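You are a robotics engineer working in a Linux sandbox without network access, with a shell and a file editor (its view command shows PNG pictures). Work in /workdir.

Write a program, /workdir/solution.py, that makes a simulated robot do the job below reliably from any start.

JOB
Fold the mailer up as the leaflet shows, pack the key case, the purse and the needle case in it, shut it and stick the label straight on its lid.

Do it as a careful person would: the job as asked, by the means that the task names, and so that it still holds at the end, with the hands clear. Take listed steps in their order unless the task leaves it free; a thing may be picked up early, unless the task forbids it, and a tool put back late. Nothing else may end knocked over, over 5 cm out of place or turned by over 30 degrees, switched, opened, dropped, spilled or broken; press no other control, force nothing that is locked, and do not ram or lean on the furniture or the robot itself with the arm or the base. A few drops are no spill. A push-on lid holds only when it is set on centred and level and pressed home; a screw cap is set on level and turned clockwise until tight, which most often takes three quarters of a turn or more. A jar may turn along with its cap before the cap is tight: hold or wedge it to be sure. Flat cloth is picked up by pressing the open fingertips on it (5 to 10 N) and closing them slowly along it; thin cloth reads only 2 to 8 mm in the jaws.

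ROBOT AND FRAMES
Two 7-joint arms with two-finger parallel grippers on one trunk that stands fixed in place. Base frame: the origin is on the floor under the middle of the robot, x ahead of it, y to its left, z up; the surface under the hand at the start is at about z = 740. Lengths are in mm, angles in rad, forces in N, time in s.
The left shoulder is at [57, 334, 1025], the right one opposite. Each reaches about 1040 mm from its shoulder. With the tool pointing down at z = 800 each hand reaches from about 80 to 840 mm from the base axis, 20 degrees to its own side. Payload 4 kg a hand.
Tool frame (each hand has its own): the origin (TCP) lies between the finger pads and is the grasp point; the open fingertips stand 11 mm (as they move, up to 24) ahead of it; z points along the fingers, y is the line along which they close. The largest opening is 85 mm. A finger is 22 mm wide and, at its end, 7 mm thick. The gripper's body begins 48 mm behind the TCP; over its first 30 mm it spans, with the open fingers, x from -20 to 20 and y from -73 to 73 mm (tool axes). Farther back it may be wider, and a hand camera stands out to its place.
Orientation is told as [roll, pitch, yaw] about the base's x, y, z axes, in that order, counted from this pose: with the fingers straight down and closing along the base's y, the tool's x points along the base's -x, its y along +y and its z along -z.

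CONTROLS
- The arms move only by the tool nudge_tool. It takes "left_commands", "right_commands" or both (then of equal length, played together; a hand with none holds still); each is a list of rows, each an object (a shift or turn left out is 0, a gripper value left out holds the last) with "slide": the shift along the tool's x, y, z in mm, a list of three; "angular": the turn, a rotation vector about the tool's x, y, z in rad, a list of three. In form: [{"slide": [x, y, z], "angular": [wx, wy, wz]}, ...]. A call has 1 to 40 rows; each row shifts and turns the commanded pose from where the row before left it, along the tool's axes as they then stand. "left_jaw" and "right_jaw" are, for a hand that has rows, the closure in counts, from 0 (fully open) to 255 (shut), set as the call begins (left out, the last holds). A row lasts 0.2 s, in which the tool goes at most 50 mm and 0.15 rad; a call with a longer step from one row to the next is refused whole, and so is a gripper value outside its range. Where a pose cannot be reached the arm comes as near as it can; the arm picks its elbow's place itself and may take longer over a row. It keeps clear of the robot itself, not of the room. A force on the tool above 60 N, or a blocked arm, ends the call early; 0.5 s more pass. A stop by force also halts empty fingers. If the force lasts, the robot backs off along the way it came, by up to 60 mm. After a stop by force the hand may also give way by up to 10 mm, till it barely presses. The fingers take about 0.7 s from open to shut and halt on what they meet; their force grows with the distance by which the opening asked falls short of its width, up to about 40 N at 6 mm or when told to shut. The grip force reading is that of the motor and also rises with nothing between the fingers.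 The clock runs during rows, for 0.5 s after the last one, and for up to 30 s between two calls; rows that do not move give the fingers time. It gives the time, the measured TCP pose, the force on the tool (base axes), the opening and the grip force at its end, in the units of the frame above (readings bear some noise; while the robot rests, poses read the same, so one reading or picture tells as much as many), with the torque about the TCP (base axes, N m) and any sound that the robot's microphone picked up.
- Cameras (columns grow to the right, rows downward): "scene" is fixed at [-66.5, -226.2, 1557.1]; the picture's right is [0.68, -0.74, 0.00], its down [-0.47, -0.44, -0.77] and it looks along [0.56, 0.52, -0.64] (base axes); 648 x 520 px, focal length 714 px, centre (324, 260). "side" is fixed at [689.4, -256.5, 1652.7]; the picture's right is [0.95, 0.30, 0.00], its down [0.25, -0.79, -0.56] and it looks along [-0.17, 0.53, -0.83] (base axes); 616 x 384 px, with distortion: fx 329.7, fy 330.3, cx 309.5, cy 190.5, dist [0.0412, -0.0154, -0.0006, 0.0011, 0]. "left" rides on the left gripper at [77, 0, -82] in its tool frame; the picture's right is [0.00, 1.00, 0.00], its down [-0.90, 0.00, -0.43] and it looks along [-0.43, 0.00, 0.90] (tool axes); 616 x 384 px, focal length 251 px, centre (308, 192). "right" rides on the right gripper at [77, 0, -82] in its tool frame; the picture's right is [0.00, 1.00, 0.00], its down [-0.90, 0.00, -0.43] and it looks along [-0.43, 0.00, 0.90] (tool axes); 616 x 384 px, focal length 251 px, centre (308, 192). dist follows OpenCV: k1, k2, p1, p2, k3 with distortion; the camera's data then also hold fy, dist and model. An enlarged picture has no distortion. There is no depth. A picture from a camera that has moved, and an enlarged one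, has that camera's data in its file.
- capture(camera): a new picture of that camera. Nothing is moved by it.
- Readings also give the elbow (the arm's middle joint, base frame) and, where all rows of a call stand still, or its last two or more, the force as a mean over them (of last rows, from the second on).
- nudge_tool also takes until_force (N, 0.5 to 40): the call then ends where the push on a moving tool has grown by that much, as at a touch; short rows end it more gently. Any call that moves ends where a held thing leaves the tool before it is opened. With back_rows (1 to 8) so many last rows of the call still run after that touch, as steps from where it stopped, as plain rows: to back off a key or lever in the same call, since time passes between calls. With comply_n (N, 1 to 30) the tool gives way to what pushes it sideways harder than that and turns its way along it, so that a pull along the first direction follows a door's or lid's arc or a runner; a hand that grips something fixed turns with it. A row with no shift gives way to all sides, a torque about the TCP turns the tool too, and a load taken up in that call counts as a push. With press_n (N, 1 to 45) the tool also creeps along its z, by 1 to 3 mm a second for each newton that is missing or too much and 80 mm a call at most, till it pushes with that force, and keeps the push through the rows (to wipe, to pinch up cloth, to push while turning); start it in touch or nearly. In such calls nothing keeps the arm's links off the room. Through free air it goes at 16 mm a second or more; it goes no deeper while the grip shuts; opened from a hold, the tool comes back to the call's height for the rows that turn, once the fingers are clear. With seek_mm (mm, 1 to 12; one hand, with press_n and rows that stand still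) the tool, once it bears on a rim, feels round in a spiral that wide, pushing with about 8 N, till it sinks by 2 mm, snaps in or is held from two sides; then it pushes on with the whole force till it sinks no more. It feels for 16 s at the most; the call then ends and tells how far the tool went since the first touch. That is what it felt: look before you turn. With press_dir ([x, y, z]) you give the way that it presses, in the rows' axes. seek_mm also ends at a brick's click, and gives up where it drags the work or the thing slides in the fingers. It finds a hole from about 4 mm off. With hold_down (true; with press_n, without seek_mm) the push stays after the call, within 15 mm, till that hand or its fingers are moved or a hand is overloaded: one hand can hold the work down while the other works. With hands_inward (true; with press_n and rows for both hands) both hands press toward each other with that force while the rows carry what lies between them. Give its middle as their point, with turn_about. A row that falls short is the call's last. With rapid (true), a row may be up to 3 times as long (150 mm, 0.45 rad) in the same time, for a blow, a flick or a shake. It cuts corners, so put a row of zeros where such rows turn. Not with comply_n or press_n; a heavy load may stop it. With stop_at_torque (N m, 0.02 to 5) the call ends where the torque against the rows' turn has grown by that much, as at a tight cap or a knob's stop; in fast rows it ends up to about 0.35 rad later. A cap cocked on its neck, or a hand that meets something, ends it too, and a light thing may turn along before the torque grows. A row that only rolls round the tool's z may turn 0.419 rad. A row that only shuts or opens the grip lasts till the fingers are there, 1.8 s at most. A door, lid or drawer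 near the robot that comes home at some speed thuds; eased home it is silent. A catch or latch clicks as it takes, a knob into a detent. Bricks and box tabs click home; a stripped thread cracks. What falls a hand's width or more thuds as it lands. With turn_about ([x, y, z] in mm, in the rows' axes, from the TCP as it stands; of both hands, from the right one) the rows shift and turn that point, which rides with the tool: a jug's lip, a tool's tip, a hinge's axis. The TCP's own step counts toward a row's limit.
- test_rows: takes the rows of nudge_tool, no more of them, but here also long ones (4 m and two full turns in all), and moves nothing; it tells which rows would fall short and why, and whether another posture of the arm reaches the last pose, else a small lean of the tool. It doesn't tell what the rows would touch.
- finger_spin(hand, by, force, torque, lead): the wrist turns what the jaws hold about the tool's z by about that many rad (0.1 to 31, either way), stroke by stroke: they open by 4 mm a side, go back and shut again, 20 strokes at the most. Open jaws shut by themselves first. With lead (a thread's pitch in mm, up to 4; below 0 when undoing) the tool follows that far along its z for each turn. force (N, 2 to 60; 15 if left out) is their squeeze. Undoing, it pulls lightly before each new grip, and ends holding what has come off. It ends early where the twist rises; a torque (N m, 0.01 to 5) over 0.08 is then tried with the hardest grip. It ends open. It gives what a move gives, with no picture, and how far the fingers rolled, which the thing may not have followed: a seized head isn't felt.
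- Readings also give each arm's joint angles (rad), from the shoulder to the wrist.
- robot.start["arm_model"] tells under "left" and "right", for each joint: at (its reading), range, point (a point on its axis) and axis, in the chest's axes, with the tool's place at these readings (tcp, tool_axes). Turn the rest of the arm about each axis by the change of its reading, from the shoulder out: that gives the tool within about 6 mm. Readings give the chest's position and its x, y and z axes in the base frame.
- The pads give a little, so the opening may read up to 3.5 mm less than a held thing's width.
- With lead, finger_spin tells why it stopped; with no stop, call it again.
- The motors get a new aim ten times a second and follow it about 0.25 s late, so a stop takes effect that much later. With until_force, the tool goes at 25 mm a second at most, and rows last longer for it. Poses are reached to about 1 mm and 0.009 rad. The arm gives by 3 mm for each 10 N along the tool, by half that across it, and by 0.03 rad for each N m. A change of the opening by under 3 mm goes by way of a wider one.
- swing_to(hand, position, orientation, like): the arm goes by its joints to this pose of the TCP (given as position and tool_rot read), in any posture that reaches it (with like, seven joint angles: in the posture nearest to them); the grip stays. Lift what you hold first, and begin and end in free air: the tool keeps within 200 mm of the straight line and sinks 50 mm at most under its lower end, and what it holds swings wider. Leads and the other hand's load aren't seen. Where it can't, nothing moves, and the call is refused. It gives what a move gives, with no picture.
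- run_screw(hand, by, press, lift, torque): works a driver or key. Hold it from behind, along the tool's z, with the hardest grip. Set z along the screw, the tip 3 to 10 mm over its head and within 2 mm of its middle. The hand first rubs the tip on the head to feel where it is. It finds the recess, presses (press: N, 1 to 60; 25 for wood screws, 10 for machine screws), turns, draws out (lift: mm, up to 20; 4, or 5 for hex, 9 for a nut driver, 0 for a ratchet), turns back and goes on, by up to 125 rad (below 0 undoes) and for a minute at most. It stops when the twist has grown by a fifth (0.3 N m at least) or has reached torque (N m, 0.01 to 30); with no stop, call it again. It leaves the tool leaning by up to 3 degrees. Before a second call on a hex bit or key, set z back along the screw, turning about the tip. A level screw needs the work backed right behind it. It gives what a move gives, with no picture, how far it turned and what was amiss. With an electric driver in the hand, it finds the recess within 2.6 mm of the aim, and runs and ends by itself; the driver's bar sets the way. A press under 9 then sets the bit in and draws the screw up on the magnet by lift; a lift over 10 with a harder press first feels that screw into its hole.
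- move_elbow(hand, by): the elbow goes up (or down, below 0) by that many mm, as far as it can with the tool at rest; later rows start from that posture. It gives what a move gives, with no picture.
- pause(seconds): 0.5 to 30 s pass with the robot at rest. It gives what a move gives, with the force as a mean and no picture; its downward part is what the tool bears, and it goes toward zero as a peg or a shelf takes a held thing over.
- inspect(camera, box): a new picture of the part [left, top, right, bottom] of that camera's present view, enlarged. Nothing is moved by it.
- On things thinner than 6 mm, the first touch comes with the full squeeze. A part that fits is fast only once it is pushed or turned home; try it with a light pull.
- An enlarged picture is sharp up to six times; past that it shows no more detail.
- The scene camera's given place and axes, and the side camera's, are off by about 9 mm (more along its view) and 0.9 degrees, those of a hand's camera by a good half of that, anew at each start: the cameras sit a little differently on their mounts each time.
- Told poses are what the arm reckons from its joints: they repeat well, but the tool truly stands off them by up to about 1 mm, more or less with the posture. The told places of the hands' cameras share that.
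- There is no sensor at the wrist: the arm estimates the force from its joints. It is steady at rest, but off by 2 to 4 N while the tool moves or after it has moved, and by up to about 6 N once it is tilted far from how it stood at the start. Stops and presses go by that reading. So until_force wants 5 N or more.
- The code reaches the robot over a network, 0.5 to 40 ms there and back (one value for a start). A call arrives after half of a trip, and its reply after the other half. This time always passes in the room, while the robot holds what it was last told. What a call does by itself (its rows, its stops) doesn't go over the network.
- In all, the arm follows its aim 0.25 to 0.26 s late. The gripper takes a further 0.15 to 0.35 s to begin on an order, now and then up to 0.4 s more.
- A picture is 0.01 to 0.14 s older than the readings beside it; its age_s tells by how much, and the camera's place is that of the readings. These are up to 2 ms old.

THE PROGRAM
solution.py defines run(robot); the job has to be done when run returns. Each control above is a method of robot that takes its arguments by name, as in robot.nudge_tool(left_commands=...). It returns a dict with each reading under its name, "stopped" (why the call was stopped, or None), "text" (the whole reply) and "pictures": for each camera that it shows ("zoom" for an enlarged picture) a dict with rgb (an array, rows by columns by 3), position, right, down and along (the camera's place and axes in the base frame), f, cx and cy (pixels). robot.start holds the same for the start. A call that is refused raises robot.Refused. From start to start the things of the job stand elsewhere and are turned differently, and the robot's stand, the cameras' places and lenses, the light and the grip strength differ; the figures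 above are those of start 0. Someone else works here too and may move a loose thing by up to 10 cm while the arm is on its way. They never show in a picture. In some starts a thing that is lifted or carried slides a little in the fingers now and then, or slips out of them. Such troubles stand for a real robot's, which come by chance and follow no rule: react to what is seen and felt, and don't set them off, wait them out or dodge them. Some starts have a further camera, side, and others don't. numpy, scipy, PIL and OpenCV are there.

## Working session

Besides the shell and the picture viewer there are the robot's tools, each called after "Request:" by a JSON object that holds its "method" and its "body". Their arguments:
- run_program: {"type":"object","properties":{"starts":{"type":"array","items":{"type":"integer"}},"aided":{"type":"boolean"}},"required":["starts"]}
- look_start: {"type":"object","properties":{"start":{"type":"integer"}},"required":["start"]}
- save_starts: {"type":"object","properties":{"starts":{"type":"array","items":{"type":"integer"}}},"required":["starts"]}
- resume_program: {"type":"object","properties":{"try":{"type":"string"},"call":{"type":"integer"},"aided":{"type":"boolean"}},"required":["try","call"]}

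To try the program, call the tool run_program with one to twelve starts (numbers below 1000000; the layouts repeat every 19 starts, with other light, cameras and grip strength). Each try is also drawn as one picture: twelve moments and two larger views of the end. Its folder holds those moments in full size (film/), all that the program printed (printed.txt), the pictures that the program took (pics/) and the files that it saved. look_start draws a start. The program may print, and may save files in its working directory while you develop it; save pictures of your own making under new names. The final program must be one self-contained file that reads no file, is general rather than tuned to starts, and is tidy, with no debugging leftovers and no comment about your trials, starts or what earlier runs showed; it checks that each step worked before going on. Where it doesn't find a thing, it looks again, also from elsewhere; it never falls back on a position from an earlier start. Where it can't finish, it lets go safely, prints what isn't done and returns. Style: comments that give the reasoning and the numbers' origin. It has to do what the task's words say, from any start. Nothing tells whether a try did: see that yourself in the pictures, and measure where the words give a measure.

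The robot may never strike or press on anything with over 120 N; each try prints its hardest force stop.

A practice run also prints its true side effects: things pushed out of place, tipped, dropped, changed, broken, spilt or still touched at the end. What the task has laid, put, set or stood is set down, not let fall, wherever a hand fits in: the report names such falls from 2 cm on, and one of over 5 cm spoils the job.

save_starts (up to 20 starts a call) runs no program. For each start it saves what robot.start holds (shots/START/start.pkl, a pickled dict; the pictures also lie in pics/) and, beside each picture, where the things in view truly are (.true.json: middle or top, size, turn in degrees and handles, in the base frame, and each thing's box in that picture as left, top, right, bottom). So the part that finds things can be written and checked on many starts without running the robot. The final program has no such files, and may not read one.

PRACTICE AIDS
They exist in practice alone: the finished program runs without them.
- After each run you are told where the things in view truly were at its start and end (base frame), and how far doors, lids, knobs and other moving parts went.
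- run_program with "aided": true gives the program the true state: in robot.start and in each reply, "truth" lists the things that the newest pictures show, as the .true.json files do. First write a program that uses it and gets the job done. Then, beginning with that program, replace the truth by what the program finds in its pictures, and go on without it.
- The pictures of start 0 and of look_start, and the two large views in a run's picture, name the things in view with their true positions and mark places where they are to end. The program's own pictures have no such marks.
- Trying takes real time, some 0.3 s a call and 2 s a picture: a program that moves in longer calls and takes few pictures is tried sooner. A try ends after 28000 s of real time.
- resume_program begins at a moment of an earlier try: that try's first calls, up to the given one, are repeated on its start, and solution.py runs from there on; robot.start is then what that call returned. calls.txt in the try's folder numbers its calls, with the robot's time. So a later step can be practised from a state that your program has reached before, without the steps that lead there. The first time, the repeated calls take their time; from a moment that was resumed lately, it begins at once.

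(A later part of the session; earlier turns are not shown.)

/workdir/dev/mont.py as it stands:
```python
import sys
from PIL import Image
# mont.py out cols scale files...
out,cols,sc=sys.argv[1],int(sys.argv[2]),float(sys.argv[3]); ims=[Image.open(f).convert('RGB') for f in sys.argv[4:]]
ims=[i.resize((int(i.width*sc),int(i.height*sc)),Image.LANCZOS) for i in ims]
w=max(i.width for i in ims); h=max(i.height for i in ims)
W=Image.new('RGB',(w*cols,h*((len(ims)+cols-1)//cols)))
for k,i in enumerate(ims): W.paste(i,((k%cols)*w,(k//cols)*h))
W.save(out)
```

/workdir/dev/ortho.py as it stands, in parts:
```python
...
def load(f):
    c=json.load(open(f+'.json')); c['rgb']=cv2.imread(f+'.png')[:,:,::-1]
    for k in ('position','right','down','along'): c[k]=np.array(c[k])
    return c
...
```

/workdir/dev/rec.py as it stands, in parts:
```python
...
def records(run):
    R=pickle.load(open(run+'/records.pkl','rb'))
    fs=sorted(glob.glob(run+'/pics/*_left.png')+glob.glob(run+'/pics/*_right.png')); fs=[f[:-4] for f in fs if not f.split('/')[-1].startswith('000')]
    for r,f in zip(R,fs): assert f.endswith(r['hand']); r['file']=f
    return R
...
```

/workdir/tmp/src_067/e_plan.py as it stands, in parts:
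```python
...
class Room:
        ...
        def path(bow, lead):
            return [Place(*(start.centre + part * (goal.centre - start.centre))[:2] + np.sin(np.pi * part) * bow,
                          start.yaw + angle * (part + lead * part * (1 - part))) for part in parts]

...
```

```bash
cd /workdir; cat src/c_vision.py
```

```text
# ------------------------------------------------------------------------------------------------ pictures

# A hand's camera in tool axes, as described: its place, and its right, down and viewing directions as columns.
CAMERA_AT, CAMERA_AXES = vec(77, 0, -82), np.array([[0, -0.903, -0.43], [1, 0, 0], [0, -0.43, 0.903]])
# Maps of the table cover all that the arms reach. Their rows go with y, their columns with x.
CELL = 4.0
GRID = np.stack(np.meshgrid(np.arange(120, 1080, CELL), np.arange(-480, 960, CELL)), -1)
FINE = 1.5        # the cell of the maps on which an item is placed for gripping
CLIPPED = 248     # above this a colour channel may be saturated


def grid_round(point, radius, cell):
    steps = np.arange(-radius, radius, cell)
    return np.stack(np.meshgrid(point[0] + steps, point[1] + steps), -1)


def cell_of(grid):
    return grid[0, 1, 0] - grid[0, 0, 0]


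def ramp(value, low, high):
    return np.clip((value - low) / (high - low), 0, 1)


def disc(radius):
    return cv2.getStructuringElement(cv2.MORPH_ELLIPSE, (2 * radius + 1,) * 2)


class Camera:
    """What has been learnt about a hand's camera: how it sits on its mount, and the table's colour in it."""

    def __init__(self):
        self.mount = np.zeros(6)   # shift and turn, in its own axes
        self.table = None


class View:
    """A picture whose colours are lightness, warmth (red over blue) and greenness.

    They are logarithms less the table's, which cancels the light, the camera's cast and most of the shading.
    """

    def __init__(self, picture, camera, opening):
        self.camera, self.f, self.middle = camera, picture['f'], vec(picture['cx'], picture['cy']) - 0.5
        self.told_place = vec(*picture['position'])
        self.told_axes = np.array([picture[k] for k in ('right', 'down', 'along')], float).T
        red, green, blue = np.moveaxis(np.log(picture['rgb'].astype(np.float32) + 8), -1, 0)   # 8 tames dark grain
        # A bright camera clips the card's red; on card, red lies as far above green as green above blue.
        red = np.where(picture['rgb'][..., 0] > CLIPPED, np.maximum(red, 2 * green - blue), red)
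        colours = np.dstack([np.minimum(np.minimum(red, green), blue), red - blue, green - (red + blue) / 2])
        colours = cv2.GaussianBlur(colours, (0, 0), 0.7)
        self.shown = self.beside_fingers(colours.shape[:2], opening)
        if camera.table is None:
            # Table and card fill most of the area before the arms, and the table is the cooler of the two.
            area = (np.abs(GRID - (600, 300)) < (200, 330)).all(-1) & (self.from_above(self.shown, 0) > 0.99)
            sample = self.from_above(colours, 0)[area]
            camera.table = np.median(sample[sample[:, 1] < np.percentile(sample[:, 1], 45)], 0)
        self.colours = colours - camera.table

    def beside_fingers(self, shape, opening):
        """1 where the hand's own fingers and their links, two prisms a side, are not in the picture."""
        shown, y, z = np.ones(shape, np.uint8), opening / 2, TIP - shortening(opening)
        finger = 11, [(y, z), (y + 13, z), (y + 13, z - 45), (y, z - 45)]
        links = 15, [(y, z - 38), (y + 30, z - 42), (66, -62), (66, -80), (0, -80), (0, -52)]
        for s, (half, outline) in itertools.product((-1, 1), (finger, links)):
            corners = np.array([(x, s * a, b) for x in (-half, half) for a, b in outline])
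            pixels = self.pixels(self.told_place + (corners - CAMERA_AT) @ CAMERA_AXES @ self.told_axes.T)
            cv2.fillConvexPoly(shown, cv2.convexHull(np.int32(pixels)), 0)
        # Till the mount is known, its 5 mm of error may shift the fingers by 10 pixels more.
        return np.float32(cv2.erode(shown, disc(6 if self.camera.mount.any() else 16)))

    def eye(self):
        return self.told_place + self.told_axes @ self.camera.mount[:3]

    def pixels(self, points):
        local = (points - self.eye()) @ (self.told_axes @ turn(np.radians(self.camera.mount[3:])))
        return self.middle + self.f * local[..., :2] / np.maximum(local[..., 2:], 1e-3)

    def sample(self, image, pixels):
        return cv2.remap(np.float32(image), np.float32(np.clip(pixels, -1e4, 1e4)), None, cv2.INTER_LINEAR)

    def from_above(self, image, height, grid=GRID):
        """The image laid out on a level plane so high over the table."""
        return self.sample(image, self.pixels(np.dstack([grid, np.full(grid.shape[:2], TABLE + height)])))

    def across(self, points, across, reach):
        """Colours on short lines across edges, a pixel apart; where they are in sight; and the lines' directions."""
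        at = self.pixels(points)
        normal = self.pixels(points + across) - at
        normal /= np.linalg.norm(normal, axis=1, keepdims=True) + 1e-9
        lines = at[:, None] + np.arange(-reach, reach + 1)[:, None] * normal[:, None]
        return self.sample(self.colours, lines), self.sample(self.shown, lines) > 0.99, normal


def is_card(colours):
    # Card is 0.55 warmer than the table; red leather is as warm, but lacks 0.3 of green.
    return ramp(colours[..., 1], 0.18, 0.38) * ramp(colours[..., 2], -0.2, -0.1)


def is_item(name, colours):
    """1 on the red key case, the green purse or the blue needle case: from half way between table and item on."""
    warm, green = colours[..., 1], colours[..., 2]
    return {'key case': np.minimum(ramp(-green, 0.06, 0.18), ramp(warm, 0.2, 0.4)),
            'purse': ramp(green, 0.1, 0.22),
            'needle case': ramp(-warm, 0.16, 0.32)}[name]


def paper_contrast(colours):
    """Above 0 on white paper, below on the dark feeder. Wood and card, over 0.3 warmer than the table, give 0."""
    return np.clip(colours[..., 0], -0.5, 0.4) * (1 - ramp(colours[..., 1], 0.2, 0.35))


# ------------------------------------------------------------------------------------------------ fitting models

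def strongest(response):
    """For each line, the offset of its strongest response, to a part of a pixel, and that response.

    Of two alike, the one nearer to the middle wins.
    """
    reach = response.shape[1] // 2
    rows = np.arange(len(response))
    best = 1 + (response - 0.15 * (np.arange(-reach, reach + 1) / reach) ** 2)[:, 1:-1].argmax(1)
    before, peak, after = (response[rows, best + k] for k in (-1, 0, 1))
    part = np.clip((after - before) / np.maximum(2 * (2 * peak - before - after), 1e-3), -0.5, 0.5)
    return best - reach + part, peak


def settle(numbers, spread, apply, project, match, reaches):
    """Adjusts a model's numbers till its edges lie on those in the pictures, by robust least squares.

    `spread` is how far off each number may be. apply(numbers) sets the model, and project() gives its points'
    pixels. match(reach) looks so many pixels to either side of the edges; for the points in sight it gives
    their numbers, their edges' normals, how far off the real edges lie, and weights.
    """
    first, spread = np.array(numbers, float), np.asarray(spread, float)
    numbers = first.copy()
    for reach in reaches:
        apply(numbers)
        index, normal, miss, weight = match(reach)
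        base, slopes = project()[index], []
        for step in 0.01 * np.eye(len(numbers)):
            apply(numbers + step)
            slopes.append(dot(project()[index] - base, normal) / 0.01)
        slopes, change = np.array(slopes), np.zeros(len(numbers))
        for scale in np.geomspace(reach / 2, 0.7, 6):   # what counts as a stray edge narrows to 0.7 pixels
            weighted = slopes * weight / (1 + ((change @ slopes - miss) / scale) ** 2) ** 2
            change = np.linalg.solve(weighted @ slopes.T + np.diag(spread ** -2.0),
                                     weighted @ miss + (first - numbers) / spread ** 2)
        numbers += change
    apply(numbers)


def card_edges(mailer, view, reach):
    """How well an edge of card shows at each offset across each of the mailer's edges in sight.

    Against the table card stands out by its warmth, against other card only by its shading.
    """
    index, shift, across, on_card = mailer.seen_edges(view.eye())
    colours, shown, normal = view.across(mailer.rim()[index] + shift, across, reach + 2)
    inside, outside = (colours[:, :-4] + colours[:, 1:-3]) / 2, (colours[:, 3:-1] + colours[:, 4:]) / 2
    shown = shown[:, :-4] & shown[:, 4:]
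    light, warm, _ = np.moveaxis(inside - outside, -1, 0)
    step = np.maximum(warm / 0.45, np.where(on_card[:, None], np.abs(light) / 0.35 * is_card(outside), light / 0.9))
    return index, normal, np.tanh(np.maximum(step, 0)) * is_card(colours[:, :-4]) * shown, colours, shown, on_card


def fit_mailer(mailer, views, loose, cameras=(), reaches=(8, 5, 3, 2)):
    """Fits the mailer, and the mounts of any `cameras`. `loose` is {'place' or a crease: how far off it may be}."""
    creases = [name for name in loose if name != 'place']

    def apply(numbers):
        mailer.centre[:2], mailer.yaw = numbers[:2], numbers[2]
        mailer.angles.update(zip(creases, numbers[3:]))
        for camera, mount in zip(cameras, numbers[3 + len(creases):].reshape(-1, 6)):
            camera.mount = mount.copy()

    def match(reach):
        parts = []
        for k, view in enumerate(views):
            index, normal, response, _, _, on_card = card_edges(mailer, view, reach + 1)
            miss, strength = strongest(response)
            weight = ramp(strength, 0.25, 0.6) * np.where(on_card, 0.3, 1)   # on card it may be a shadow's edge
            parts.append((index + k * len(RIM_PANEL), normal, miss, weight))
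        return [np.concatenate(part) for part in zip(*parts)]

    numbers = np.r_[mailer.centre[:2], mailer.yaw, [mailer.angles[name] for name in creases],
                    np.ravel([camera.mount for camera in cameras])]
    # A mount is said to be off by about 5 mm, more along its view, and by half a degree.
    place, mount = loose['place'], [3, 3, 6, 0.4, 0.4, 0.4]
    spread = [place, place, place / 2] + [loose[name] for name in creases] + mount * len(cameras)
    settle(numbers, spread, apply, lambda: np.vstack([view.pixels(mailer.rim()) for view in views]), match, reaches)


def agreement(mailer, views, reach=2):
    """A score for each edge in sight: up to 1 if it shows, below 0 if it is missing or there is table for card."""
    scores = []
    for view in views:
        _, _, response, colours, shown, on_card = card_edges(mailer, view, reach)
        inside = colours[:, 0]
        missing = is_card(inside) * np.where(on_card, 0.3, 0.5)
        table = (1 - ramp(inside[:, 1], 0.1, 0.25)) * ramp(inside[:, 0], -1.2, -0.8)   # the dark other hand isn't
        scores.append((response.max(1) - missing - table)[shown.all(1)])
    return np.concatenate(scores)


def quality(mailer, views):
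    """The mean score: 0.2 to 0.5 for a folded box, about 0.1 for the flat blank, -1 for bare table."""
    scores = agreement(mailer, views)
    return scores.mean() if len(scores) else -1.0


def fit_best(mailer, views, guesses, loose, reach=4):
    """Fits the mailer as it is believed to be and the three guesses that agree best, and keeps the best fit."""
    guesses = [mailer] + guesses
    scores = np.array([np.inf] + [agreement(guess, views, reach).sum() for guess in guesses[1:]])
    rims, fits = np.array([guess.rim()[::10] for guess in guesses]), []
    for _ in range(4):
        k = scores.argmax()
        scores[np.linalg.norm(rims - rims[k], axis=2).max(1) < 8] = -np.inf   # these would end in the same fit
        fits.append(guesses[k].changed())
        fit_mailer(fits[-1], views, loose, reaches=(2 * reach, 5, 3, 2))
    mailer.become(max(fits, key=lambda fit: agreement(fit, views).sum()))


def fit_crease(mailer, views, name, low, high, loose):
    """Finds how far a crease is folded, anywhere from low to high, while the `loose` parts give a little."""
    guesses = [mailer.changed(**{name: angle}) for angle in np.arange(low, high + 1, 2.0)]
    fit_best(mailer, views, guesses, {**loose, name: 4})
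    return mailer.angles[name]


def fit_shifted(mailer, views, loose):
    """Finds a mailer that has slid by up to 21 mm and 12 degrees, or, failing that, been moved by 10 cm and 32."""
    def near(count, step, turns, turn_step):
        return [mailer.changed(step * x, step * y, turn_step * yaw) for yaw in range(-turns, turns + 1)
                for x, y in itertools.product(range(-count, count + 1), repeat=2)]
    fit_best(mailer, views, near(3, 7, 3, 4), loose)
    if quality(mailer, views) < 0.12:
        fit_best(mailer, views, near(6, 16, 4, 8), {**loose, 'place': 10}, reach=9)
        fit_best(mailer, views, near(2, 7, 2, 4), loose)


def fit_raised_lid(mailer, views):
    """Finds how far the back wall has come up and how far the flap is bent."""
    guesses = [mailer.changed(back=back, lid=1, flap=flap) for back in range(0, 70, 4) for flap in range(10, 71, 12)]
    fit_best(mailer, views, guesses, {'place': 2, 'back': 4, 'lid': 3, 'flap': 6})


def fit_strip(mailer, views, side):
    """Finds a box that may have slid, and how far a strip that was let go has sprung back."""
    def shape(fold, curl):
        top = 0.7 * max(0, curl - 70)   # the inner crease is the weaker one, and takes the first 70 degrees alone
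        return dict(zip(strip_of(side), (fold, top, curl - top)))
    loose = {'place': 3, **dict.fromkeys(strip_of(side), 8)}
    mailer.angles.update(shape(50, 85))   # where it rests after a whole roll
    fit_shifted(mailer, views, loose)
    guesses = [mailer.changed(**shape(fold, curl)) for fold in range(6, 91, 6) for curl in range(20, 181, 10)]
    fit_best(mailer, views, guesses, loose)


def fit_lid(mailer, views):
    """Finds how far the lid is down and the flap folded, and whether the wings are in or have sprung out."""
    loose = {'place': 3, 'lid': 4, 'flap': 4}
    fit_shifted(mailer, views, loose)
    # Inside the walls the wings stand at 87 degrees. Once the lid lifts them out, they rest at 0.65 * (96 - 12).
    states = [(lid, 87.0) for lid in range(24, 93, 4)] + [(lid, 55.0) for lid in range(8, 27, 4)]
    fit_best(mailer, views, [mailer.changed(lid=lid, flap=flap, **{'left wing': wing, 'right wing': wing})
                             for lid, wing in states for flap in range(10, 91, 6)], loose)


def fit_label(place, views, loose=10.0, slack=0.01, droop=0.0):
    """Fits the label's outline to the pictures; gives the share of its edge that shows there.

    `loose` is how far off its place may be, `slack` its height; a held one hangs down by about `droop` degrees.
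    """
    rim, outward = along_outline(LABEL, 3)
    shape = np.zeros(2)   # its slope, and how much larger white paper looks than it is

    def apply(numbers):
        place.centre, place.yaw, shape[:] = numbers[:3].copy(), numbers[3], numbers[4:]

    def outline():
        return place.point((rim + shape[1] * outward) @ turn([np.radians(shape[0]), 0, 0]))

    def match(reach):
        parts = []
        for k, view in enumerate(views):
            colours, shown, normal = view.across(outline(), place.way(outward), reach + 2)
            # Paper is brighter than all round it. Undoing the logarithm keeps blur from shifting the edge.
            light = np.exp(colours[..., 0])
            step = (light[:, :-2] - light[:, 2:]) / light.max(1, keepdims=True) * shown[:, :-2] * shown[:, 2:]
            miss, strength = strongest(step * 2.5)
            parts.append((np.arange(len(rim)) + k * len(rim), normal, miss, ramp(strength, 0.1, 0.3)))
        return [np.concatenate(part) for part in zip(*parts)]

    settle(np.r_[place.centre, place.yaw, droop, 0], [loose, loose, slack, loose, 0.01 + droop / 6, 1], apply,
           lambda: np.vstack([view.pixels(outline()) for view in views]), match, (10, 6, 3, 2))
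    _, _, miss, weight = match(3)
    return np.mean(weight * (np.abs(miss) < 1.5))


# ------------------------------------------------------------------------------------------------ searching the table

def mosaic(views, measure, height, grid=GRID):
    """A measure of the colours as a map, and where any view shows it. Steep views count most: they see no sides."""
    total = count = 0.0
    for view in views:
        eye = view.eye()
        weight = np.cos(np.arctan2(np.linalg.norm(grid - eye[:2], axis=-1), eye[2] - TABLE - height)) ** 8
        total = total + weight * view.from_above(measure(view.colours) * view.shown, height, grid)
        count = count + weight * view.from_above(view.shown, height, grid)
    return total / np.maximum(count, 1e-9), count > 0


def stamp(outlines, yaw, radius, cell=CELL):
    """Outlines, turned by yaw, filled on a square whose middle is their origin."""
    half = int(radius / cell)
    image = np.zeros((2 * half + 1,) * 2, np.uint8)
    for outline in outlines:
        cv2.fillPoly(image, [np.int32((np.array(outline) @ turn_z(yaw)[:2, :2].T / cell + half) * 16)], 1, shift=4)
    return image


def covered(place, outlines):
    """The cells of the table's map under outlines given in a place's frame."""
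    cells = np.zeros(GRID.shape[:2], np.uint8)
    for outline in outlines:
        corners = place.point([(u, v, 0) for u, v in outline])[:, :2]
        cv2.fillPoly(cells, [np.int32((corners - GRID[0, 0]) / CELL * 16)], 1, shift=4)
    return cells > 0


def against_ring(inside, width):
    """A pattern that gives the mean inside a shape less the mean on a ring round it: 1 for a perfect match."""
    ring = cv2.dilate(inside, disc(width)) - inside
    return inside / inside.sum() - ring / ring.sum()


def best_match(image, pattern, yaws, height=0.0, grid=GRID):
    """How well pattern(yaw) fits the map at best, and where."""
    best = -np.inf, None
    for yaw in yaws:
        scores = cv2.filter2D(np.float32(image), -1, np.float32(pattern(yaw)), borderType=cv2.BORDER_CONSTANT)
        row, column = np.unravel_index(scores.argmax(), scores.shape)
        if scores[row, column] > best[0]:
            best = scores[row, column], Place(*grid[row, column], yaw, TABLE + height)
    return best


def find_blank(views):
    """The flat blank, wherever it lies in the views, or None."""
    card, seen = mosaic(views, is_card, CARD)
    score, place = best_match((card - 0.5) * seen, lambda yaw: against_ring(stamp(BLANK, yaw, 350), 5),
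                              range(-180, 180, 3))
    if score < 0.45:   # less than about half of it matches
        return None
    mailer = Mailer(*place.centre[:2], place.yaw)
    fit_mailer(mailer, views, {'place': 20})
    return mailer


def item_map(name, views, grid, level):
    """Where an item's colour shows on the plane of its top, if it lies so high over the table."""
    return mosaic(views, lambda colours: is_item(name, colours), level + ITEMS[name][2], grid)[0]


def find_item(name, views, grid=GRID, level=0.0):
    """Where an item lies, or None: the patch of its colour that has its size."""
    cell = cell_of(grid)
    colour = cv2.morphologyEx(item_map(name, views, grid, level), cv2.MORPH_CLOSE, disc(int(6 / cell)))   # seams, zip

    def pattern(yaw):
        return against_ring(stamp([item_outline(name)], yaw, 75, cell), int(np.ceil(9 / cell)))
    _, place = best_match(colour, pattern, range(-90, 90, 10), 0, grid)
    score, place = best_match(colour, pattern, place.yaw + np.arange(-8, 9, 2), 0, grid)
    return place if score > 0.4 else None


def find_label(views, grid=GRID):
    """The label on its feeder, or None: a white square with the dark feeder behind and beside it."""
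    cell = cell_of(grid)
    light, _ = mosaic(views, paper_contrast, LABEL_HEIGHT, grid)
    light = cv2.morphologyEx(light, cv2.MORPH_CLOSE, disc(int(5 / cell)))   # wipes out the print

    def pattern(yaw):
        label, whole = stamp([LABEL], yaw, 120, cell), stamp([FEEDER, LABEL], yaw, 120, cell)
        feeder, ring = whole - label, cv2.dilate(whole, disc(int(12 / cell))) - whole
        return (against_ring(label, int(12 / cell)) + ring / ring.sum() - feeder / feeder.sum()) / 2
    # The label juts out toward the robot within 45 degrees, or no hand could take it.
    _, place = best_match(light, pattern, range(-132, -47, 6), LABEL_HEIGHT, grid)
    nearest = min(views, key=lambda view: np.linalg.norm(view.eye() - place.centre))
    return place if fit_label(place, [nearest]) > 0.4 else None


def bare_table(view):
    """1 where the picture shows the bare table: large, smooth patches of its colour, lit or in shadow."""
    soft = cv2.GaussianBlur(view.colours, (0, 0), 1.0)
    slope = np.hypot(*np.gradient(soft, axis=(0, 1))).max(-1)
    even = (slope < 0.03) & (np.abs(soft[..., 1]) < 0.18) & (np.abs(soft[..., 2]) < 0.07) & (soft[..., 0] > -1)
    even &= soft[..., 0] + view.camera.table[0] < np.log(CLIPPED + 8)   # not white paper that dazzles the camera
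    count, patches = cv2.connectedComponents(np.uint8(even & (view.shown > 0)), connectivity=4)
    size = np.bincount(patches.ravel(), minlength=count)
    light, warm = (np.bincount(patches.ravel(), view.colours[..., k].ravel(), count) / np.maximum(size, 1)
                   for k in (0, 1))
    good = (size > 1500) & (np.abs(light) < 0.4) & (warm < 0.08)
    good[0] = False
    return cv2.dilate(cv2.morphologyEx(np.uint8(good[patches]), cv2.MORPH_CLOSE, disc(2)), disc(2))


def obstacles(views, mailer, items, label):
    """The cells taken by things that are no part of the job, and the x of the table's near edge.

    A cell is free if some camera saw the table, the blank or an item there.
    """
    votes = np.sum([view.from_above(bare_table(view), 0) for view in views], 0)
    # The floor may pass for the table in one view, but only at the edge do all of them begin to see it.
    share = votes[np.abs(GRID[:, 0, 1] - 300) < 450].mean(0)
    edge = GRID[0, np.argmax(share[4:] - share[:-4]), 0] + 4
    loose = covered(mailer, BLANK)
    for name, item in items.items():
        loose |= covered(item, [item_outline(name, 15)])
    free = (votes > 0.5) | (cv2.dilate(np.uint8(loose), disc(3)) > 0)
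    free |= GRID[..., 0] < edge + 16   # the table's edging and the air before it
    blocked = cv2.morphologyEx(np.uint8(~free), cv2.MORPH_OPEN, disc(3)) > 0   # slivers are the edges of shadows
    return blocked & ~covered(label, [FEEDER_ROOM]), edge
```

```bash
cd /workdir; cat > tmp/jumps.py <<'E'
import sys,glob,pickle,os,numpy as np
for d in sorted(glob.glob('runs/0[67]*_start*')):
    f=d+'/records.pkl'
    if not os.path.exists(f): continue
    try: R=pickle.load(open(f,'rb'))
    except Exception as e: continue
    last={}
    for r in R:
        for n in ('mailer','key case','purse','needle case'):
            t=r['truth'].get(n)
            if not t: continue
            c=np.array(t['centre'])
            if n in last:
                c0,y0,tag0,n0=last[n]
                dd=np.hypot(*(c-c0)[:2])
                if dd>9 and abs(c[2]-c0[2])<3:
                    if n=='mailer':
                        b=r['belief']
                        if b is None or np.hypot(b[0]-c[0],b[1]-c[1])<9 or 'make_room' in (r['tag'],): 
                            last[n]=(c,t['yaw'],r['tag'],r['n']); continue
                    elif c[2]>760 or r['tag'] not in ('make_room','pack_all','front_wall','back_wall','ears','raise_lid') and not r['tag'].startswith(('ear','side_wall')):
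                        last[n]=(c,t['yaw'],r['tag'],r['n']); continue
                    print(d[5:],n,tag0,n0,'->',r['tag'],r['n'],(c-c0)[:2].round(),'%.0f'%dd,'dyaw %.0f'%((t['yaw']-y0+90)%180-90))
            last[n]=(c,t['yaw'],r['tag'],r['n'])
E
python tmp/jumps.py | awk '!($2!="mailer" && $0 ~ /make_room/)' | head -90
```

```text
065_start10 mailer side_wall_right 179 -> side_walls 233 [ 31. -31.] 44 dyaw 2
065_start12 mailer side_wall_right 179 -> side_walls 216 [ 28. -63.] 69 dyaw 0
067_start36 mailer shut 419 -> shut 434 [31.  5.] 31 dyaw -13
068_start40 mailer wings 329 -> shut 342 [11.  1.] 11 dyaw 2
068_start41 purse pack_all 314 -> pack_all 323 [  5. -85.] 85 dyaw 0
068_start48 mailer back_wall 117 -> ear_left_back 136 [ 4. 20.] 20 dyaw 7
068_start48 mailer side_wall_left 248 -> pack_all 274 [ 0. 26.] 26 dyaw 0
068_start48 mailer pack_all 280 -> pack_all 292 [  2. -96.] 96 dyaw -12
068_start48 mailer pack_all 297 -> pack_all 310 [  6. -50.] 50 dyaw -7
068_start48 mailer pack_all 315 -> pack_all 328 [ -3. -21.] 21 dyaw -3
069_start39 mailer wings 375 -> shut 387 [ -2. -14.] 14 dyaw -2
069_start39 mailer shut 394 -> shut 407 [11.  3.] 11 dyaw -3
069_start42 mailer wings 357 -> shut 369 [-19. -11.] 22 dyaw 12
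069_start47 key case pack_all 269 -> pack_all 278 [ 1. 70.] 70 dyaw 0
069_start47 mailer wings 353 -> shut 365 [  6. -21.] 22 dyaw -9
069_start47 mailer shut 365 -> shut 372 [-1. 11.] 11 dyaw -3
069_start50 mailer wings 344 -> shut 356 [ -4. -16.] 16 dyaw -4
069_start50 mailer shut 356 -> shut 363 [7. 6.] 9 dyaw 1
069_start50 mailer label_lid 395 -> label_lid 429 [-25.   1.] 25 dyaw -3
069_start53 mailer wings 363 -> shut 375 [-11. -11.] 16 dyaw 2
069_start53 mailer shut 382 -> shut 398 [-7. 18.] 19 dyaw 3
069_start60 needle case pack_all 316 -> pack_all 325 [-54.  27.] 60 dyaw 8
070_start57 mailer shut 420 -> shut 428 [-14.  -8.] 16 dyaw -4
070_start62 mailer shut 474 -> shut 482 [-14.  -7.] 16 dyaw -5
070_start63 mailer shut 459 -> shut 469 [ -8. -17.] 19 dyaw -4
070_start64 purse pack_all 375 -> pack_all 384 [-19. -31.] 36 dyaw 4
070_start64 mailer shut 477 -> shut 485 [ -8. -13.] 15 dyaw -2
070_start65 mailer shut 469 -> shut 479 [-4. -9.] 10 dyaw 0
070_start66 mailer shut 441 -> shut 450 [-8. -9.] 12 dyaw -1
070_start67 mailer shut 454 -> shut 462 [ -9. -16.] 18 dyaw 0
070_start70 mailer shut 468 -> shut 477 [ -7. -11.] 13 dyaw -1
070_start71 mailer shut 469 -> shut 478 [ -9. -13.] 16 dyaw -1
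070_start74 mailer pack_all 363 -> wings 396 [116.  26.] 119 dyaw 3
070_start74 mailer shut 416 -> shut 425 [ -7. -15.] 17 dyaw -2
070_start74 mailer shut 431 -> shut 438 [-22.   1.] 22 dyaw -1
071_start62 purse pack_all 347 -> pack_all 353 [ 31. -44.] 54 dyaw 2
071_start66 purse pack_all 356 -> pack_all 366 [-219. -171.] 278 dyaw 88
071_start66 purse pack_all 381 -> pack_all 388 [-7. 10.] 12 dyaw 6
071_start67 purse pack_all 369 -> pack_all 378 [37. 91.] 98 dyaw -2
071_start67 needle case pack_all 404 -> pack_all 415 [-10. -13.] 16 dyaw -5
071_start67 mailer label_lid 545 -> label_lid 550 [-16. 147.] 148 dyaw 4
071_start84 mailer pack_all 416 -> wings 449 [ 69. -49.] 85 dyaw 19
071_start84 mailer shut 470 -> shut 478 [-12.  23.] 26 dyaw -3
074_start78 mailer tuck 480 -> shut 493 [-32.   2.] 32 dyaw -1
076_start88 purse pack_all 353 -> pack_all 362 [-27. -70.] 75 dyaw 9
076_start89 purse pack_all 377 -> pack_all 387 [ -68. -107.] 127 dyaw -69
076_start94 needle case pack_all 392 -> pack_all 404 [ -24. -287.] 288 dyaw -25
076_start96 key case pack_all 342 -> pack_all 349 [-28. -49.] 56 dyaw 0
076_start97 mailer pack_all 307 -> pack_all 320 [  1. -12.] 12 dyaw 2
076_start97 key case pack_all 307 -> pack_all 320 [ 100. -226.] 247 dyaw 26
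076_start97 key case pack_all 325 -> pack_all 334 [ 5. 88.] 88 dyaw 0
```

```bash
cd /workdir; tail -15 runs/069_start50/log.txt | cut -c1-250; cat > tmp/j2.py <<'E'
import sys,glob,pickle,os,numpy as np
np.set_printoptions(precision=1,suppress=True)
for d in sorted(glob.glob('runs/0[67]*_start*')):
    f=d+'/records.pkl'
    if not os.path.exists(f): continue
    try: R=pickle.load(open(f,'rb'))
    except Exception as e: continue
    L=[(r['n'],r['tag'],r['truth']['mailer']['centre'][:2],r['truth']['mailer']['yaw'],r['truth'].get('label',{}).get('centre')) for r in R if r['tag'] in('label_lid',) and 'mailer' in r['truth']]
    L=[l for l in L if l[4] is not None and np.hypot(l[2][0]-l[4][0],l[2][1]-l[4][1])<60]
    if len(L)>=2: print(d[5:],*['#%d box %s %s lab %s |'%(l[0],l[2],l[3],l[4]) for l in L[-2:]])
E
python tmp/j2.py
```

```text
packed needle case [ 0.8  3.9 46. ] yaw -89.3092832549874 tilt 0
== wings #320 t612 real 1231
#344 t669 wings measure at [605 234] -93 err [ 0.7 -0. ] 0.2 lid=31(nan) back=85(nan) | q0.39 
== shut #344 t669 real 1330
#356 t704 shut measure at [601 218] -97 err [-10.8  -2. ] 2.9 flap=71(62) lid=30(nan) | q0.11 <<< BAD
#363 t715 shut look at [608 224] -96 err [ 1.1 -0.8] 0.4 back=85(87) lid=33(70) | flap 71(61) tilt 1 q0.14 <<< BAD
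  #369 STOP stopped in row 4 (right hand): the held thing left the tool; the commanded pose is now the measured one
#376 t745 shut measure at [612 226] -97 err [ 2.5 -4.4] 2.4 lid=90(76) | flap 88(48) rt 93(86) q-0.14 <<< BAD
== label_lid #376 t745 real 1496
#379 t749 again label true [651.0, 0.0, 815.0] -75.0 tilt 0 err [ 0.1 -0.3] -0
#391 t772 peeled label true [609.0, -11.0, 870.0] -78.0 tilt 65 err [42.1 10.7] 3
askew (0,)
label on lid [21.9  4.2 93. ] yaw 3.0 tilt 20 [816.0, 849.0]
FAILED #429 t826 label_lid the label does not lie straight on the lid ['label_lid:1691', 'stick:1842', 'stick:1688']
{'front': 85.5, 'back': 90.8, 'lid': 69.3, 'flap': 46.6, 'lo': 89.6, 'lt': 88.2, 'li': 91.2, 'lfe': 89.5, 'lbe': 89.5, 'lw': 88.7, 'ro': 89.6, 'rt': 85.0, 'ri': 93.0, 'rfe': 89.5, 'rbe': 89.5, 'rw': 88.7}
068_start52 #432 box [599.0, 236.0] -93.0 lab [604.0, 215.0, 843.0] | #466 box [599.0, 236.0] -93.0 lab [600.0, 214.0, 810.0] |
069_start50 #395 box [612.0, 226.0] -97.0 lab [610.0, 204.0, 844.0] | #429 box [587.0, 227.0] -100.0 lab [587.0, 205.0, 833.0] |
070_start57 #479 box [589.0, 229.0] -96.0 lab [592.0, 213.0, 842.0] | #514 box [589.0, 229.0] -96.0 lab [587.0, 208.0, 810.0] |
070_start64 #536 box [596.0, 220.0] -94.0 lab [599.0, 202.0, 844.0] | #571 box [597.0, 220.0] -94.0 lab [597.0, 198.0, 810.0] |
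070_start65 #531 box [600.0, 240.0] -93.0 lab [604.0, 221.0, 845.0] | #566 box [600.0, 240.0] -93.0 lab [602.0, 219.0, 810.0] |
070_start71 #529 box [592.0, 221.0] -92.0 lab [597.0, 203.0, 844.0] | #564 box [592.0, 221.0] -92.0 lab [593.0, 199.0, 810.0] |
071_start63 #528 box [603.0, 237.0] -91.0 lab [606.0, 220.0, 845.0] | #563 box [603.0, 237.0] -91.0 lab [605.0, 218.0, 810.0] |
071_start70 #542 box [607.0, 236.0] -94.0 lab [613.0, 219.0, 844.0] | #577 box [607.0, 236.0] -94.0 lab [607.0, 217.0, 810.0] |
071_start72 #531 box [603.0, 227.0] -93.0 lab [607.0, 211.0, 844.0] | #566 box [602.0, 227.0] -92.0 lab [603.0, 207.0, 810.0] |
071_start73 #553 box [607.0, 236.0] -92.0 lab [612.0, 217.0, 843.0] | #588 box [607.0, 236.0] -92.0 lab [608.0, 214.0, 810.0] |
071_start74 #477 box [604.0, 297.0] -94.0 lab [611.0, 280.0, 843.0] | #512 box [603.0, 297.0] -93.0 lab [601.0, 279.0, 810.0] |
071_start87 #539 box [602.0, 236.0] -91.0 lab [608.0, 217.0, 846.0] | #574 box [602.0, 236.0] -91.0 lab [604.0, 214.0, 810.0] |
076_start88 #552 box [602.0, 239.0] -93.0 lab [604.0, 223.0, 844.0] | #587 box [603.0, 239.0] -93.0 lab [603.0, 219.0, 810.0] |
076_start89 #559 box [606.0, 235.0] -93.0 lab [611.0, 216.0, 846.0] | #594 box [607.0, 234.0] -92.0 lab [609.0, 216.0, 810.0] |
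076_start90 #557 box [604.0, 237.0] -93.0 lab [609.0, 218.0, 845.0] | #592 box [604.0, 237.0] -93.0 lab [604.0, 214.0, 810.0] |
076_start91 #533 box [605.0, 237.0] -92.0 lab [608.0, 218.0, 844.0] | #568 box [605.0, 237.0] -92.0 lab [606.0, 215.0, 810.0] |
076_start92 #558 box [604.0, 236.0] -92.0 lab [606.0, 217.0, 844.0] | #593 box [604.0, 236.0] -92.0 lab [604.0, 213.0, 810.0] |
076_start93 #494 box [604.0, 295.0] -93.0 lab [607.0, 274.0, 845.0] | #529 box [604.0, 295.0] -93.0 lab [605.0, 274.0, 810.0] |
076_start94 #555 box [604.0, 248.0] -95.0 lab [607.0, 229.0, 844.0] | #590 box [605.0, 247.0] -95.0 lab [604.0, 225.0, 810.0] |
076_start95 #523 box [604.0, 236.0] -93.0 lab [607.0, 213.0, 844.0] | #558 box [604.0, 235.0] -93.0 lab [605.0, 213.0, 810.0] |
076_start96 #544 box [605.0, 238.0] -92.0 lab [610.0, 218.0, 844.0] | #579 box [603.0, 238.0] -91.0 lab [604.0, 216.0, 810.0] |
076_start97 #523 box [605.0, 237.0] -90.0 lab [610.0, 216.0, 845.0] | #558 box [606.0, 237.0] -90.0 lab [606.0, 214.0, 810.0] |
076_start98 #571 box [605.0, 235.0] -101.0 lab [605.0, 217.0, 844.0] | #606 box [604.0, 235.0] -101.0 lab [602.0, 213.0, 810.0] |
076_start99 #541 box [605.0, 237.0] -94.0 lab [609.0, 218.0, 843.0] | #576 box [605.0, 236.0] -94.0 lab [606.0, 216.0, 810.0] |
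```

```bash
cd /workdir; ls runs/086_start118/film runs/086_start118/pics | tail -40 | tr '\n' ' '; python dev/mont.py tmp/m.png 2 1 runs/086_start118/pics/596_left.png runs/086_start118/pics/601_left.png runs/086_start118/pics/637_left.png $(ls runs/086_start117/pics/*left.png | tail -2 | head -1); ls runs/086_start118/film
```

```text
504_left.json 504_left.png 506_right.json 506_right.png 512_left.json 512_left.png 515_right.json 515_right.png 535_left.json 535_left.png 537_right.json 537_right.png 543_left.json 543_left.png 545_right.json 545_right.png 549_left.json 549_left.png 563_left.json 563_left.png 565_right.json 565_right.png 574_left.json 574_left.png 581_left.json 581_left.png 583_right.json 583_right.png 592_left.json 592_left.png 596_left.json 596_left.png 601_left.json 601_left.png 637_left.json 637_left.png 640_left.json 640_left.png 643_left.json 643_left.png 00_0s.png
01_36s.png
02_72s.png
03_110s.png
04_162s.png
05_244s.png
06_381s.png
07_535s.png
08_698s.png
09_819s.png
10_964s.png
11_1075s.png
```

View /workdir/tmp/m.png

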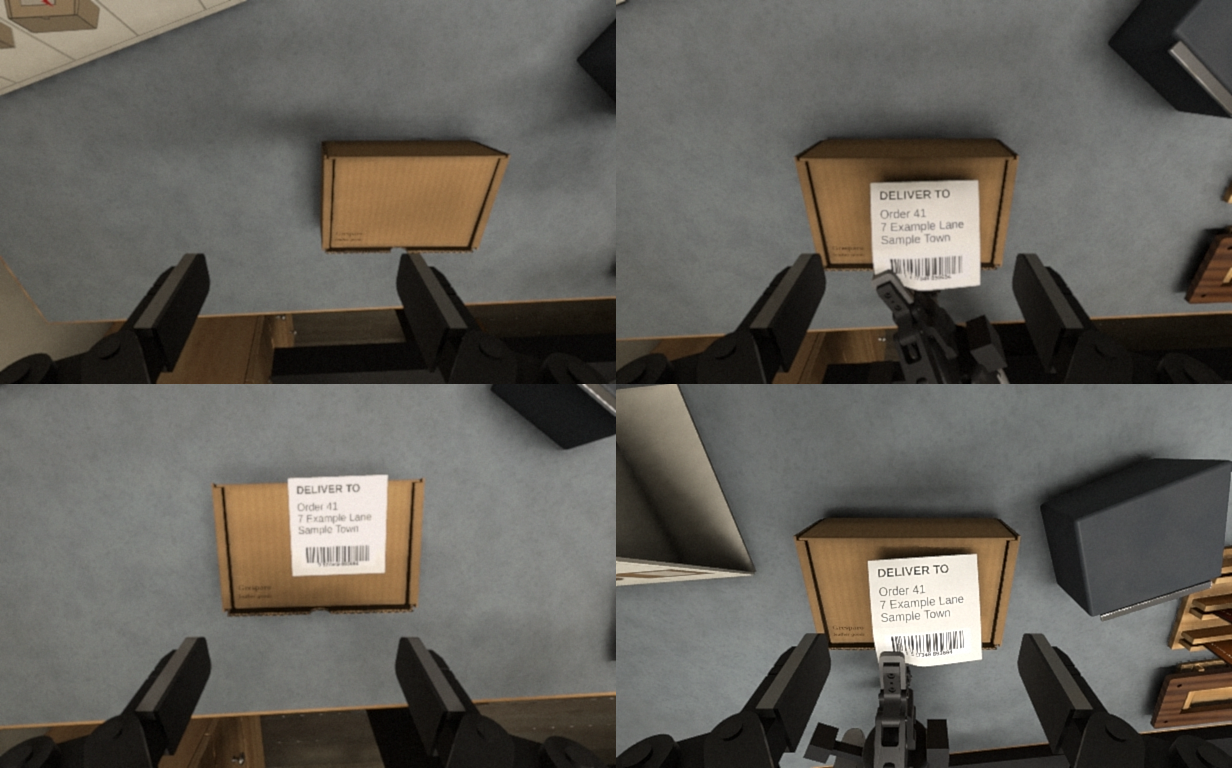

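```bash
cd /workdir; grep -H "askew\|label on lid\|held label" runs/07[016]_start*/log.txt | sed 's/runs.//; s/.log.txt//' | awk -F: '{a[$1]=a[$1] " | " $2 $3} END{for(k in a) print k, a[k]}' | sort | cut -c1-220; cat src/d_poses.py | tail -45; grep -n "def label_heading" -A22 src/e_plan.py
```

```text
070_start57  | askew (-5,) | held label seen [-3.8  1.2 -0.7] 1.1 true [-3.  -1.5 -2. ] -2.7 tilt 24 | label on lid [21.4 -0.  70. ] yaw -1.0 tilt 2 [808.0, 812.0]
070_start64  | askew (0,) | held label seen [-3.  -0.9  0.1] 1.4 true [-1.4 -0.3  0. ] -2.0 tilt 24 | label on lid [21.9  1.7 70. ] yaw 0.0 tilt 2 [808.0, 812.0]
070_start65  | askew (-10,) | held label seen [-2.  -1.9  0.4] 1.0 true [-0.1 -2.1  1. ] -2.6 tilt 24 | label on lid [20.7  3.7 70. ] yaw 0.0 tilt 2 [808.0, 812.0]
070_start66  | askew (10,) | label on lid [288.8  74.9 126. ] yaw 0.0 tilt 65 [823.0, 910.0]
070_start71  | askew (15,) | held label seen [-3.3  0.6 -0. ] 1.6 true [-2.  -0.6  0. ] -1.5 tilt 24 | label on lid [21.9  1.8 70. ] yaw 1.0 tilt 2 [808.0, 812.0]
071_start62  | askew (25,) | label on lid [ 16.6   9.4 119. ] yaw 3.0 tilt 13 [849.0, 870.0]
071_start63  | askew (5,) | held label seen [-2. -2.  0.] 3.1 true [-1.5 -0.8  1. ] -0.9 tilt 24 | label on lid [18.9  1.8 70. ] yaw 0.0 tilt 2 [808.0, 812.0]
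071_start67  | askew (25,) | held label seen [-1.5  0.2  3.4] 3.1 true [-2.7  0.3  6. ] 3.0 tilt 29 | label on lid [161.9  11.7  75. ] yaw -3.0 tilt 0 [815.0, 816.0]
071_start70  | askew (25,) | held label seen [-2.8  2.3  0.3] 3.5 true [-1.4  2.6  0. ] -0.3 tilt 23 | label on lid [18.9  1.2 70. ] yaw 0.0 tilt 2 [808.0, 812.0]
071_start72  | askew (20,) | held label seen [-3.1  1.5  0.1] 3.4 true [-1.  0.  0.] 0.4 tilt 24 | label on lid [19.9  1.4 70. ] yaw 0.0 tilt 2 [808.0, 812.0]
071_start73  | askew (15,) | held label seen [-2.2  0.4 -0.4] 2.3 true [-3.   0.4 -1. ] -1.4 tilt 24 | label on lid [21.4  2.1 70. ] yaw 0.0 tilt 2 [808.0, 812.0]
071_start74  | askew (5,) | held label seen [-2.7  2.3 -0.3] 1.5 true [-1.4  2.  -1. ] -1.7 tilt 24 | label on lid [18.  -0.8 70. ] yaw -1.0 tilt 2 [808.0, 812.0]
071_start80  | askew (25,) | label on lid [ 10.8   3.7 125. ] yaw 5.0 tilt 33 [838.0, 891.0]
071_start87  | askew (20,) | held label seen [-2.4  0.6  0.6] 2.7 true [-2.5  0.4  2. ] -0.2 tilt 23 | label on lid [21.4  2.2 70. ] yaw 0.0 tilt 2 [808.0, 812.0]
076_start88  | askew (0,) | held label seen [-3.4 -1.   0.2] 1.2 true [-2.6 -1.5  0. ] -2.0 tilt 24 | label on lid [19.8  1.6 70. ] yaw 0.0 tilt 2 [808.0, 812.0]
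076_start89  | askew (25,) | held label seen [-1.5  0.6  1.1] 2.8 true [-1.   1.5  2. ] -0.7 tilt 24 | label on lid [17.8  2.3 70. ] yaw -1.0 tilt 2 [808.0, 812.0]
076_start90  | askew (15,) | held label seen [-3.6  1.4  0.6] 1.8 true [-3.2  0.3  1. ] -1.8 tilt 23 | label on lid [22.9  1.  70. ] yaw 0.0 tilt 2 [808.0, 812.0]
076_start91  | askew (20,) | held label seen [-3.  -1.2  0.3] 3.0 true [-1.9 -0.4  0. ] -0.2 tilt 23 | label on lid [21.8  2.1 70. ] yaw 1.0 tilt 2 [808.0, 812.0]
076_start92  | askew (15,) | held label seen [-3.6 -0.6  0.7] 1.8 true [-3.2 -1.5  0. ] -1.8 tilt 24 | label on lid [22.4  1.1 70. ] yaw 0.0 tilt 2 [808.0, 812.0]
076_start93  | askew (5,) | held label seen [ 0.2 -1.2  0.2] 1.6 true [1.  0.5 1. ] -1.9 tilt 24 | label on lid [20.8  1.9 70. ] yaw 0.0 tilt 2 [808.0, 812.0]
076_start94  | askew (-5,) | held label seen [-2.7 -0.6  0.2] 1.1 true [-1.5 -1.3  0. ] -2.3 tilt 24 | label on lid [21.9  1.4 70. ] yaw 0.0 tilt 2 [808.0, 812.0]
076_start95  | askew (0,) | held label seen [ 0.2 -0.8  0.4] 1.0 true [ 0.8 -0.3  0. ] -2.2 tilt 24 | label on lid [22.3  2.  70. ] yaw 0.0 tilt 2 [808.0, 812.0]
076_start96  | askew (20,) | held label seen [-1.3  0.8  0.3] 2.4 true [-0.7  1.6  0. ] -0.7 tilt 24 | label on lid [21.9  0.8 70. ] yaw 0.0 tilt 2 [808.0, 812.0]
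076_start97  | askew (10,) | held label seen [0.2 0.2 0.4] 1.0 true [0.7 1.1 1. ] -2.4 tilt 24 | label on lid [22.9 -0.1 70. ] yaw 0.0 tilt 2 [808.0, 812.0]
076_start98  | askew (0,) | held label seen [-2.7 -1.4 -0.2] 2.0 true [-1.7 -2.1  0. ] -1.8 tilt 24 | label on lid [21.7  2.  70. ] yaw -1.0 tilt 2 [808.0, 812.0]
076_start99  | askew (30,) | held label seen [-2.3  0.7 -0.4] 3.0 true [-2.1 -0.4 -1. ] 0.1 tilt 23 | label on lid [19.7  2.3 70. ] yaw 0.0 tilt 2 [808.0, 812.0]

def lid_pose(back, tilt, reach, lean):
    """The rear finger on the lid, so far from its crease."""
    point, _ = on_panel(lid_angles(back, tilt), 'lid', TUCK_U, LID_CREASE + reach)
    return finger_at(point, SPAN, (0, -lean, 180), (0, 1, 0))


# ------------------------------------------------------------------------------------------------ poses for taking

PITCH = 20.0    # the hand comes down to the label at this angle, to pass over what stands before the feeder
BEND = -15.3    # the label bends a third of the way in from its front edge
PINCH = vec(-32.5, -33, 0.8)   # the fingertips, 13 mm in from its left and its front edge


def label_pose(roll, askew):
    """In the label's frame: the level hand, `askew` to its side, with the left front corner bent up by `roll`.

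    It only peels from the corner, so the 22 mm pads keep within the left third, also when they come askew.
    """
    axes = turn_z(askew) @ turn([np.radians(-2), 0, 0]) @ np.array([[-1., 0, 0], [0, 0, 1], [0, 1, 0]]).T
    tip = PINCH - (0.3 * max(askew, 0), 0, 0)
    return swung(pose_from(tip - TIP * axes[:, 2], axes, 180), vec(0, BEND, 0.5), (-roll, 0, 0))


LEAN = 25   # an item is taken with the hand leaning along it, so that in the box the wrist is clear of the upright lid


def astride(point, spin, lean):
    """The pose for taking an item across its width, with the hand leaning away from the camera's side."""
    return vec(*point[:2], TABLE + 2, -lean * cosd(spin), -lean * sind(spin), spin)


def grips(item, lean):
    """The two ways round for the left hand to take an item, the easier first.

    The wrist is most at ease half stretched, and the last joint can't turn the camera past the arm's own base.
    """
    x, y, _ = SHOULDER['left'] - item.centre
    outward = np.degrees(np.arctan2(y, x)) % 360 - 180

    def effort(pose):
        return (abs(stretch('left', pose) - MID_STRETCH) + 100 * strain('left', pose, raised(pose, 100))
                + 8 * max(0, abs(pose[5] - outward) - 140))
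    spins = outward + wrap(item.yaw + vec(0, 180) - outward)
    return sorted((astride(item.centre, spin, lean) for spin in spins), key=effort)
152:    def label_heading(self, label, mailer):
153-        """The angle to the label's side at which the level right hand has the most room to take it."""
154-        near = np.minimum(distances(covered(mailer, [rectangle(-100, 100, -65, 65)])), self.others)
155-        fingers, arm = filling(rectangle(-25, 25, -150, 0)), filling(rectangle(-45, 45, -280, -150))
156-
157-        def cost(askew):
158-            taking = Place(*label.point((-32, -33, 0))[:2], label.yaw + askew)
159-            laying = Place(*mailer.point((-12, -33, 0))[:2], mailer.yaw + askew)
160-            # It comes most easily 15 degrees from the right, and at the lid its wrist has to stay within reach.
161-            return (((taking.yaw + 75) / 40) ** 2 + ((laying.yaw + 75) / 25) ** 2
162-                    + max(0, apart(laying.point((0, -290, 0)), SHOULDER['right']) - 675)
163-                    + crowding(near, taking, fingers) + 0.1 * crowding(self.others, taking, arm))
164-        return min(range(-20, 41, 5), key=cost)
```

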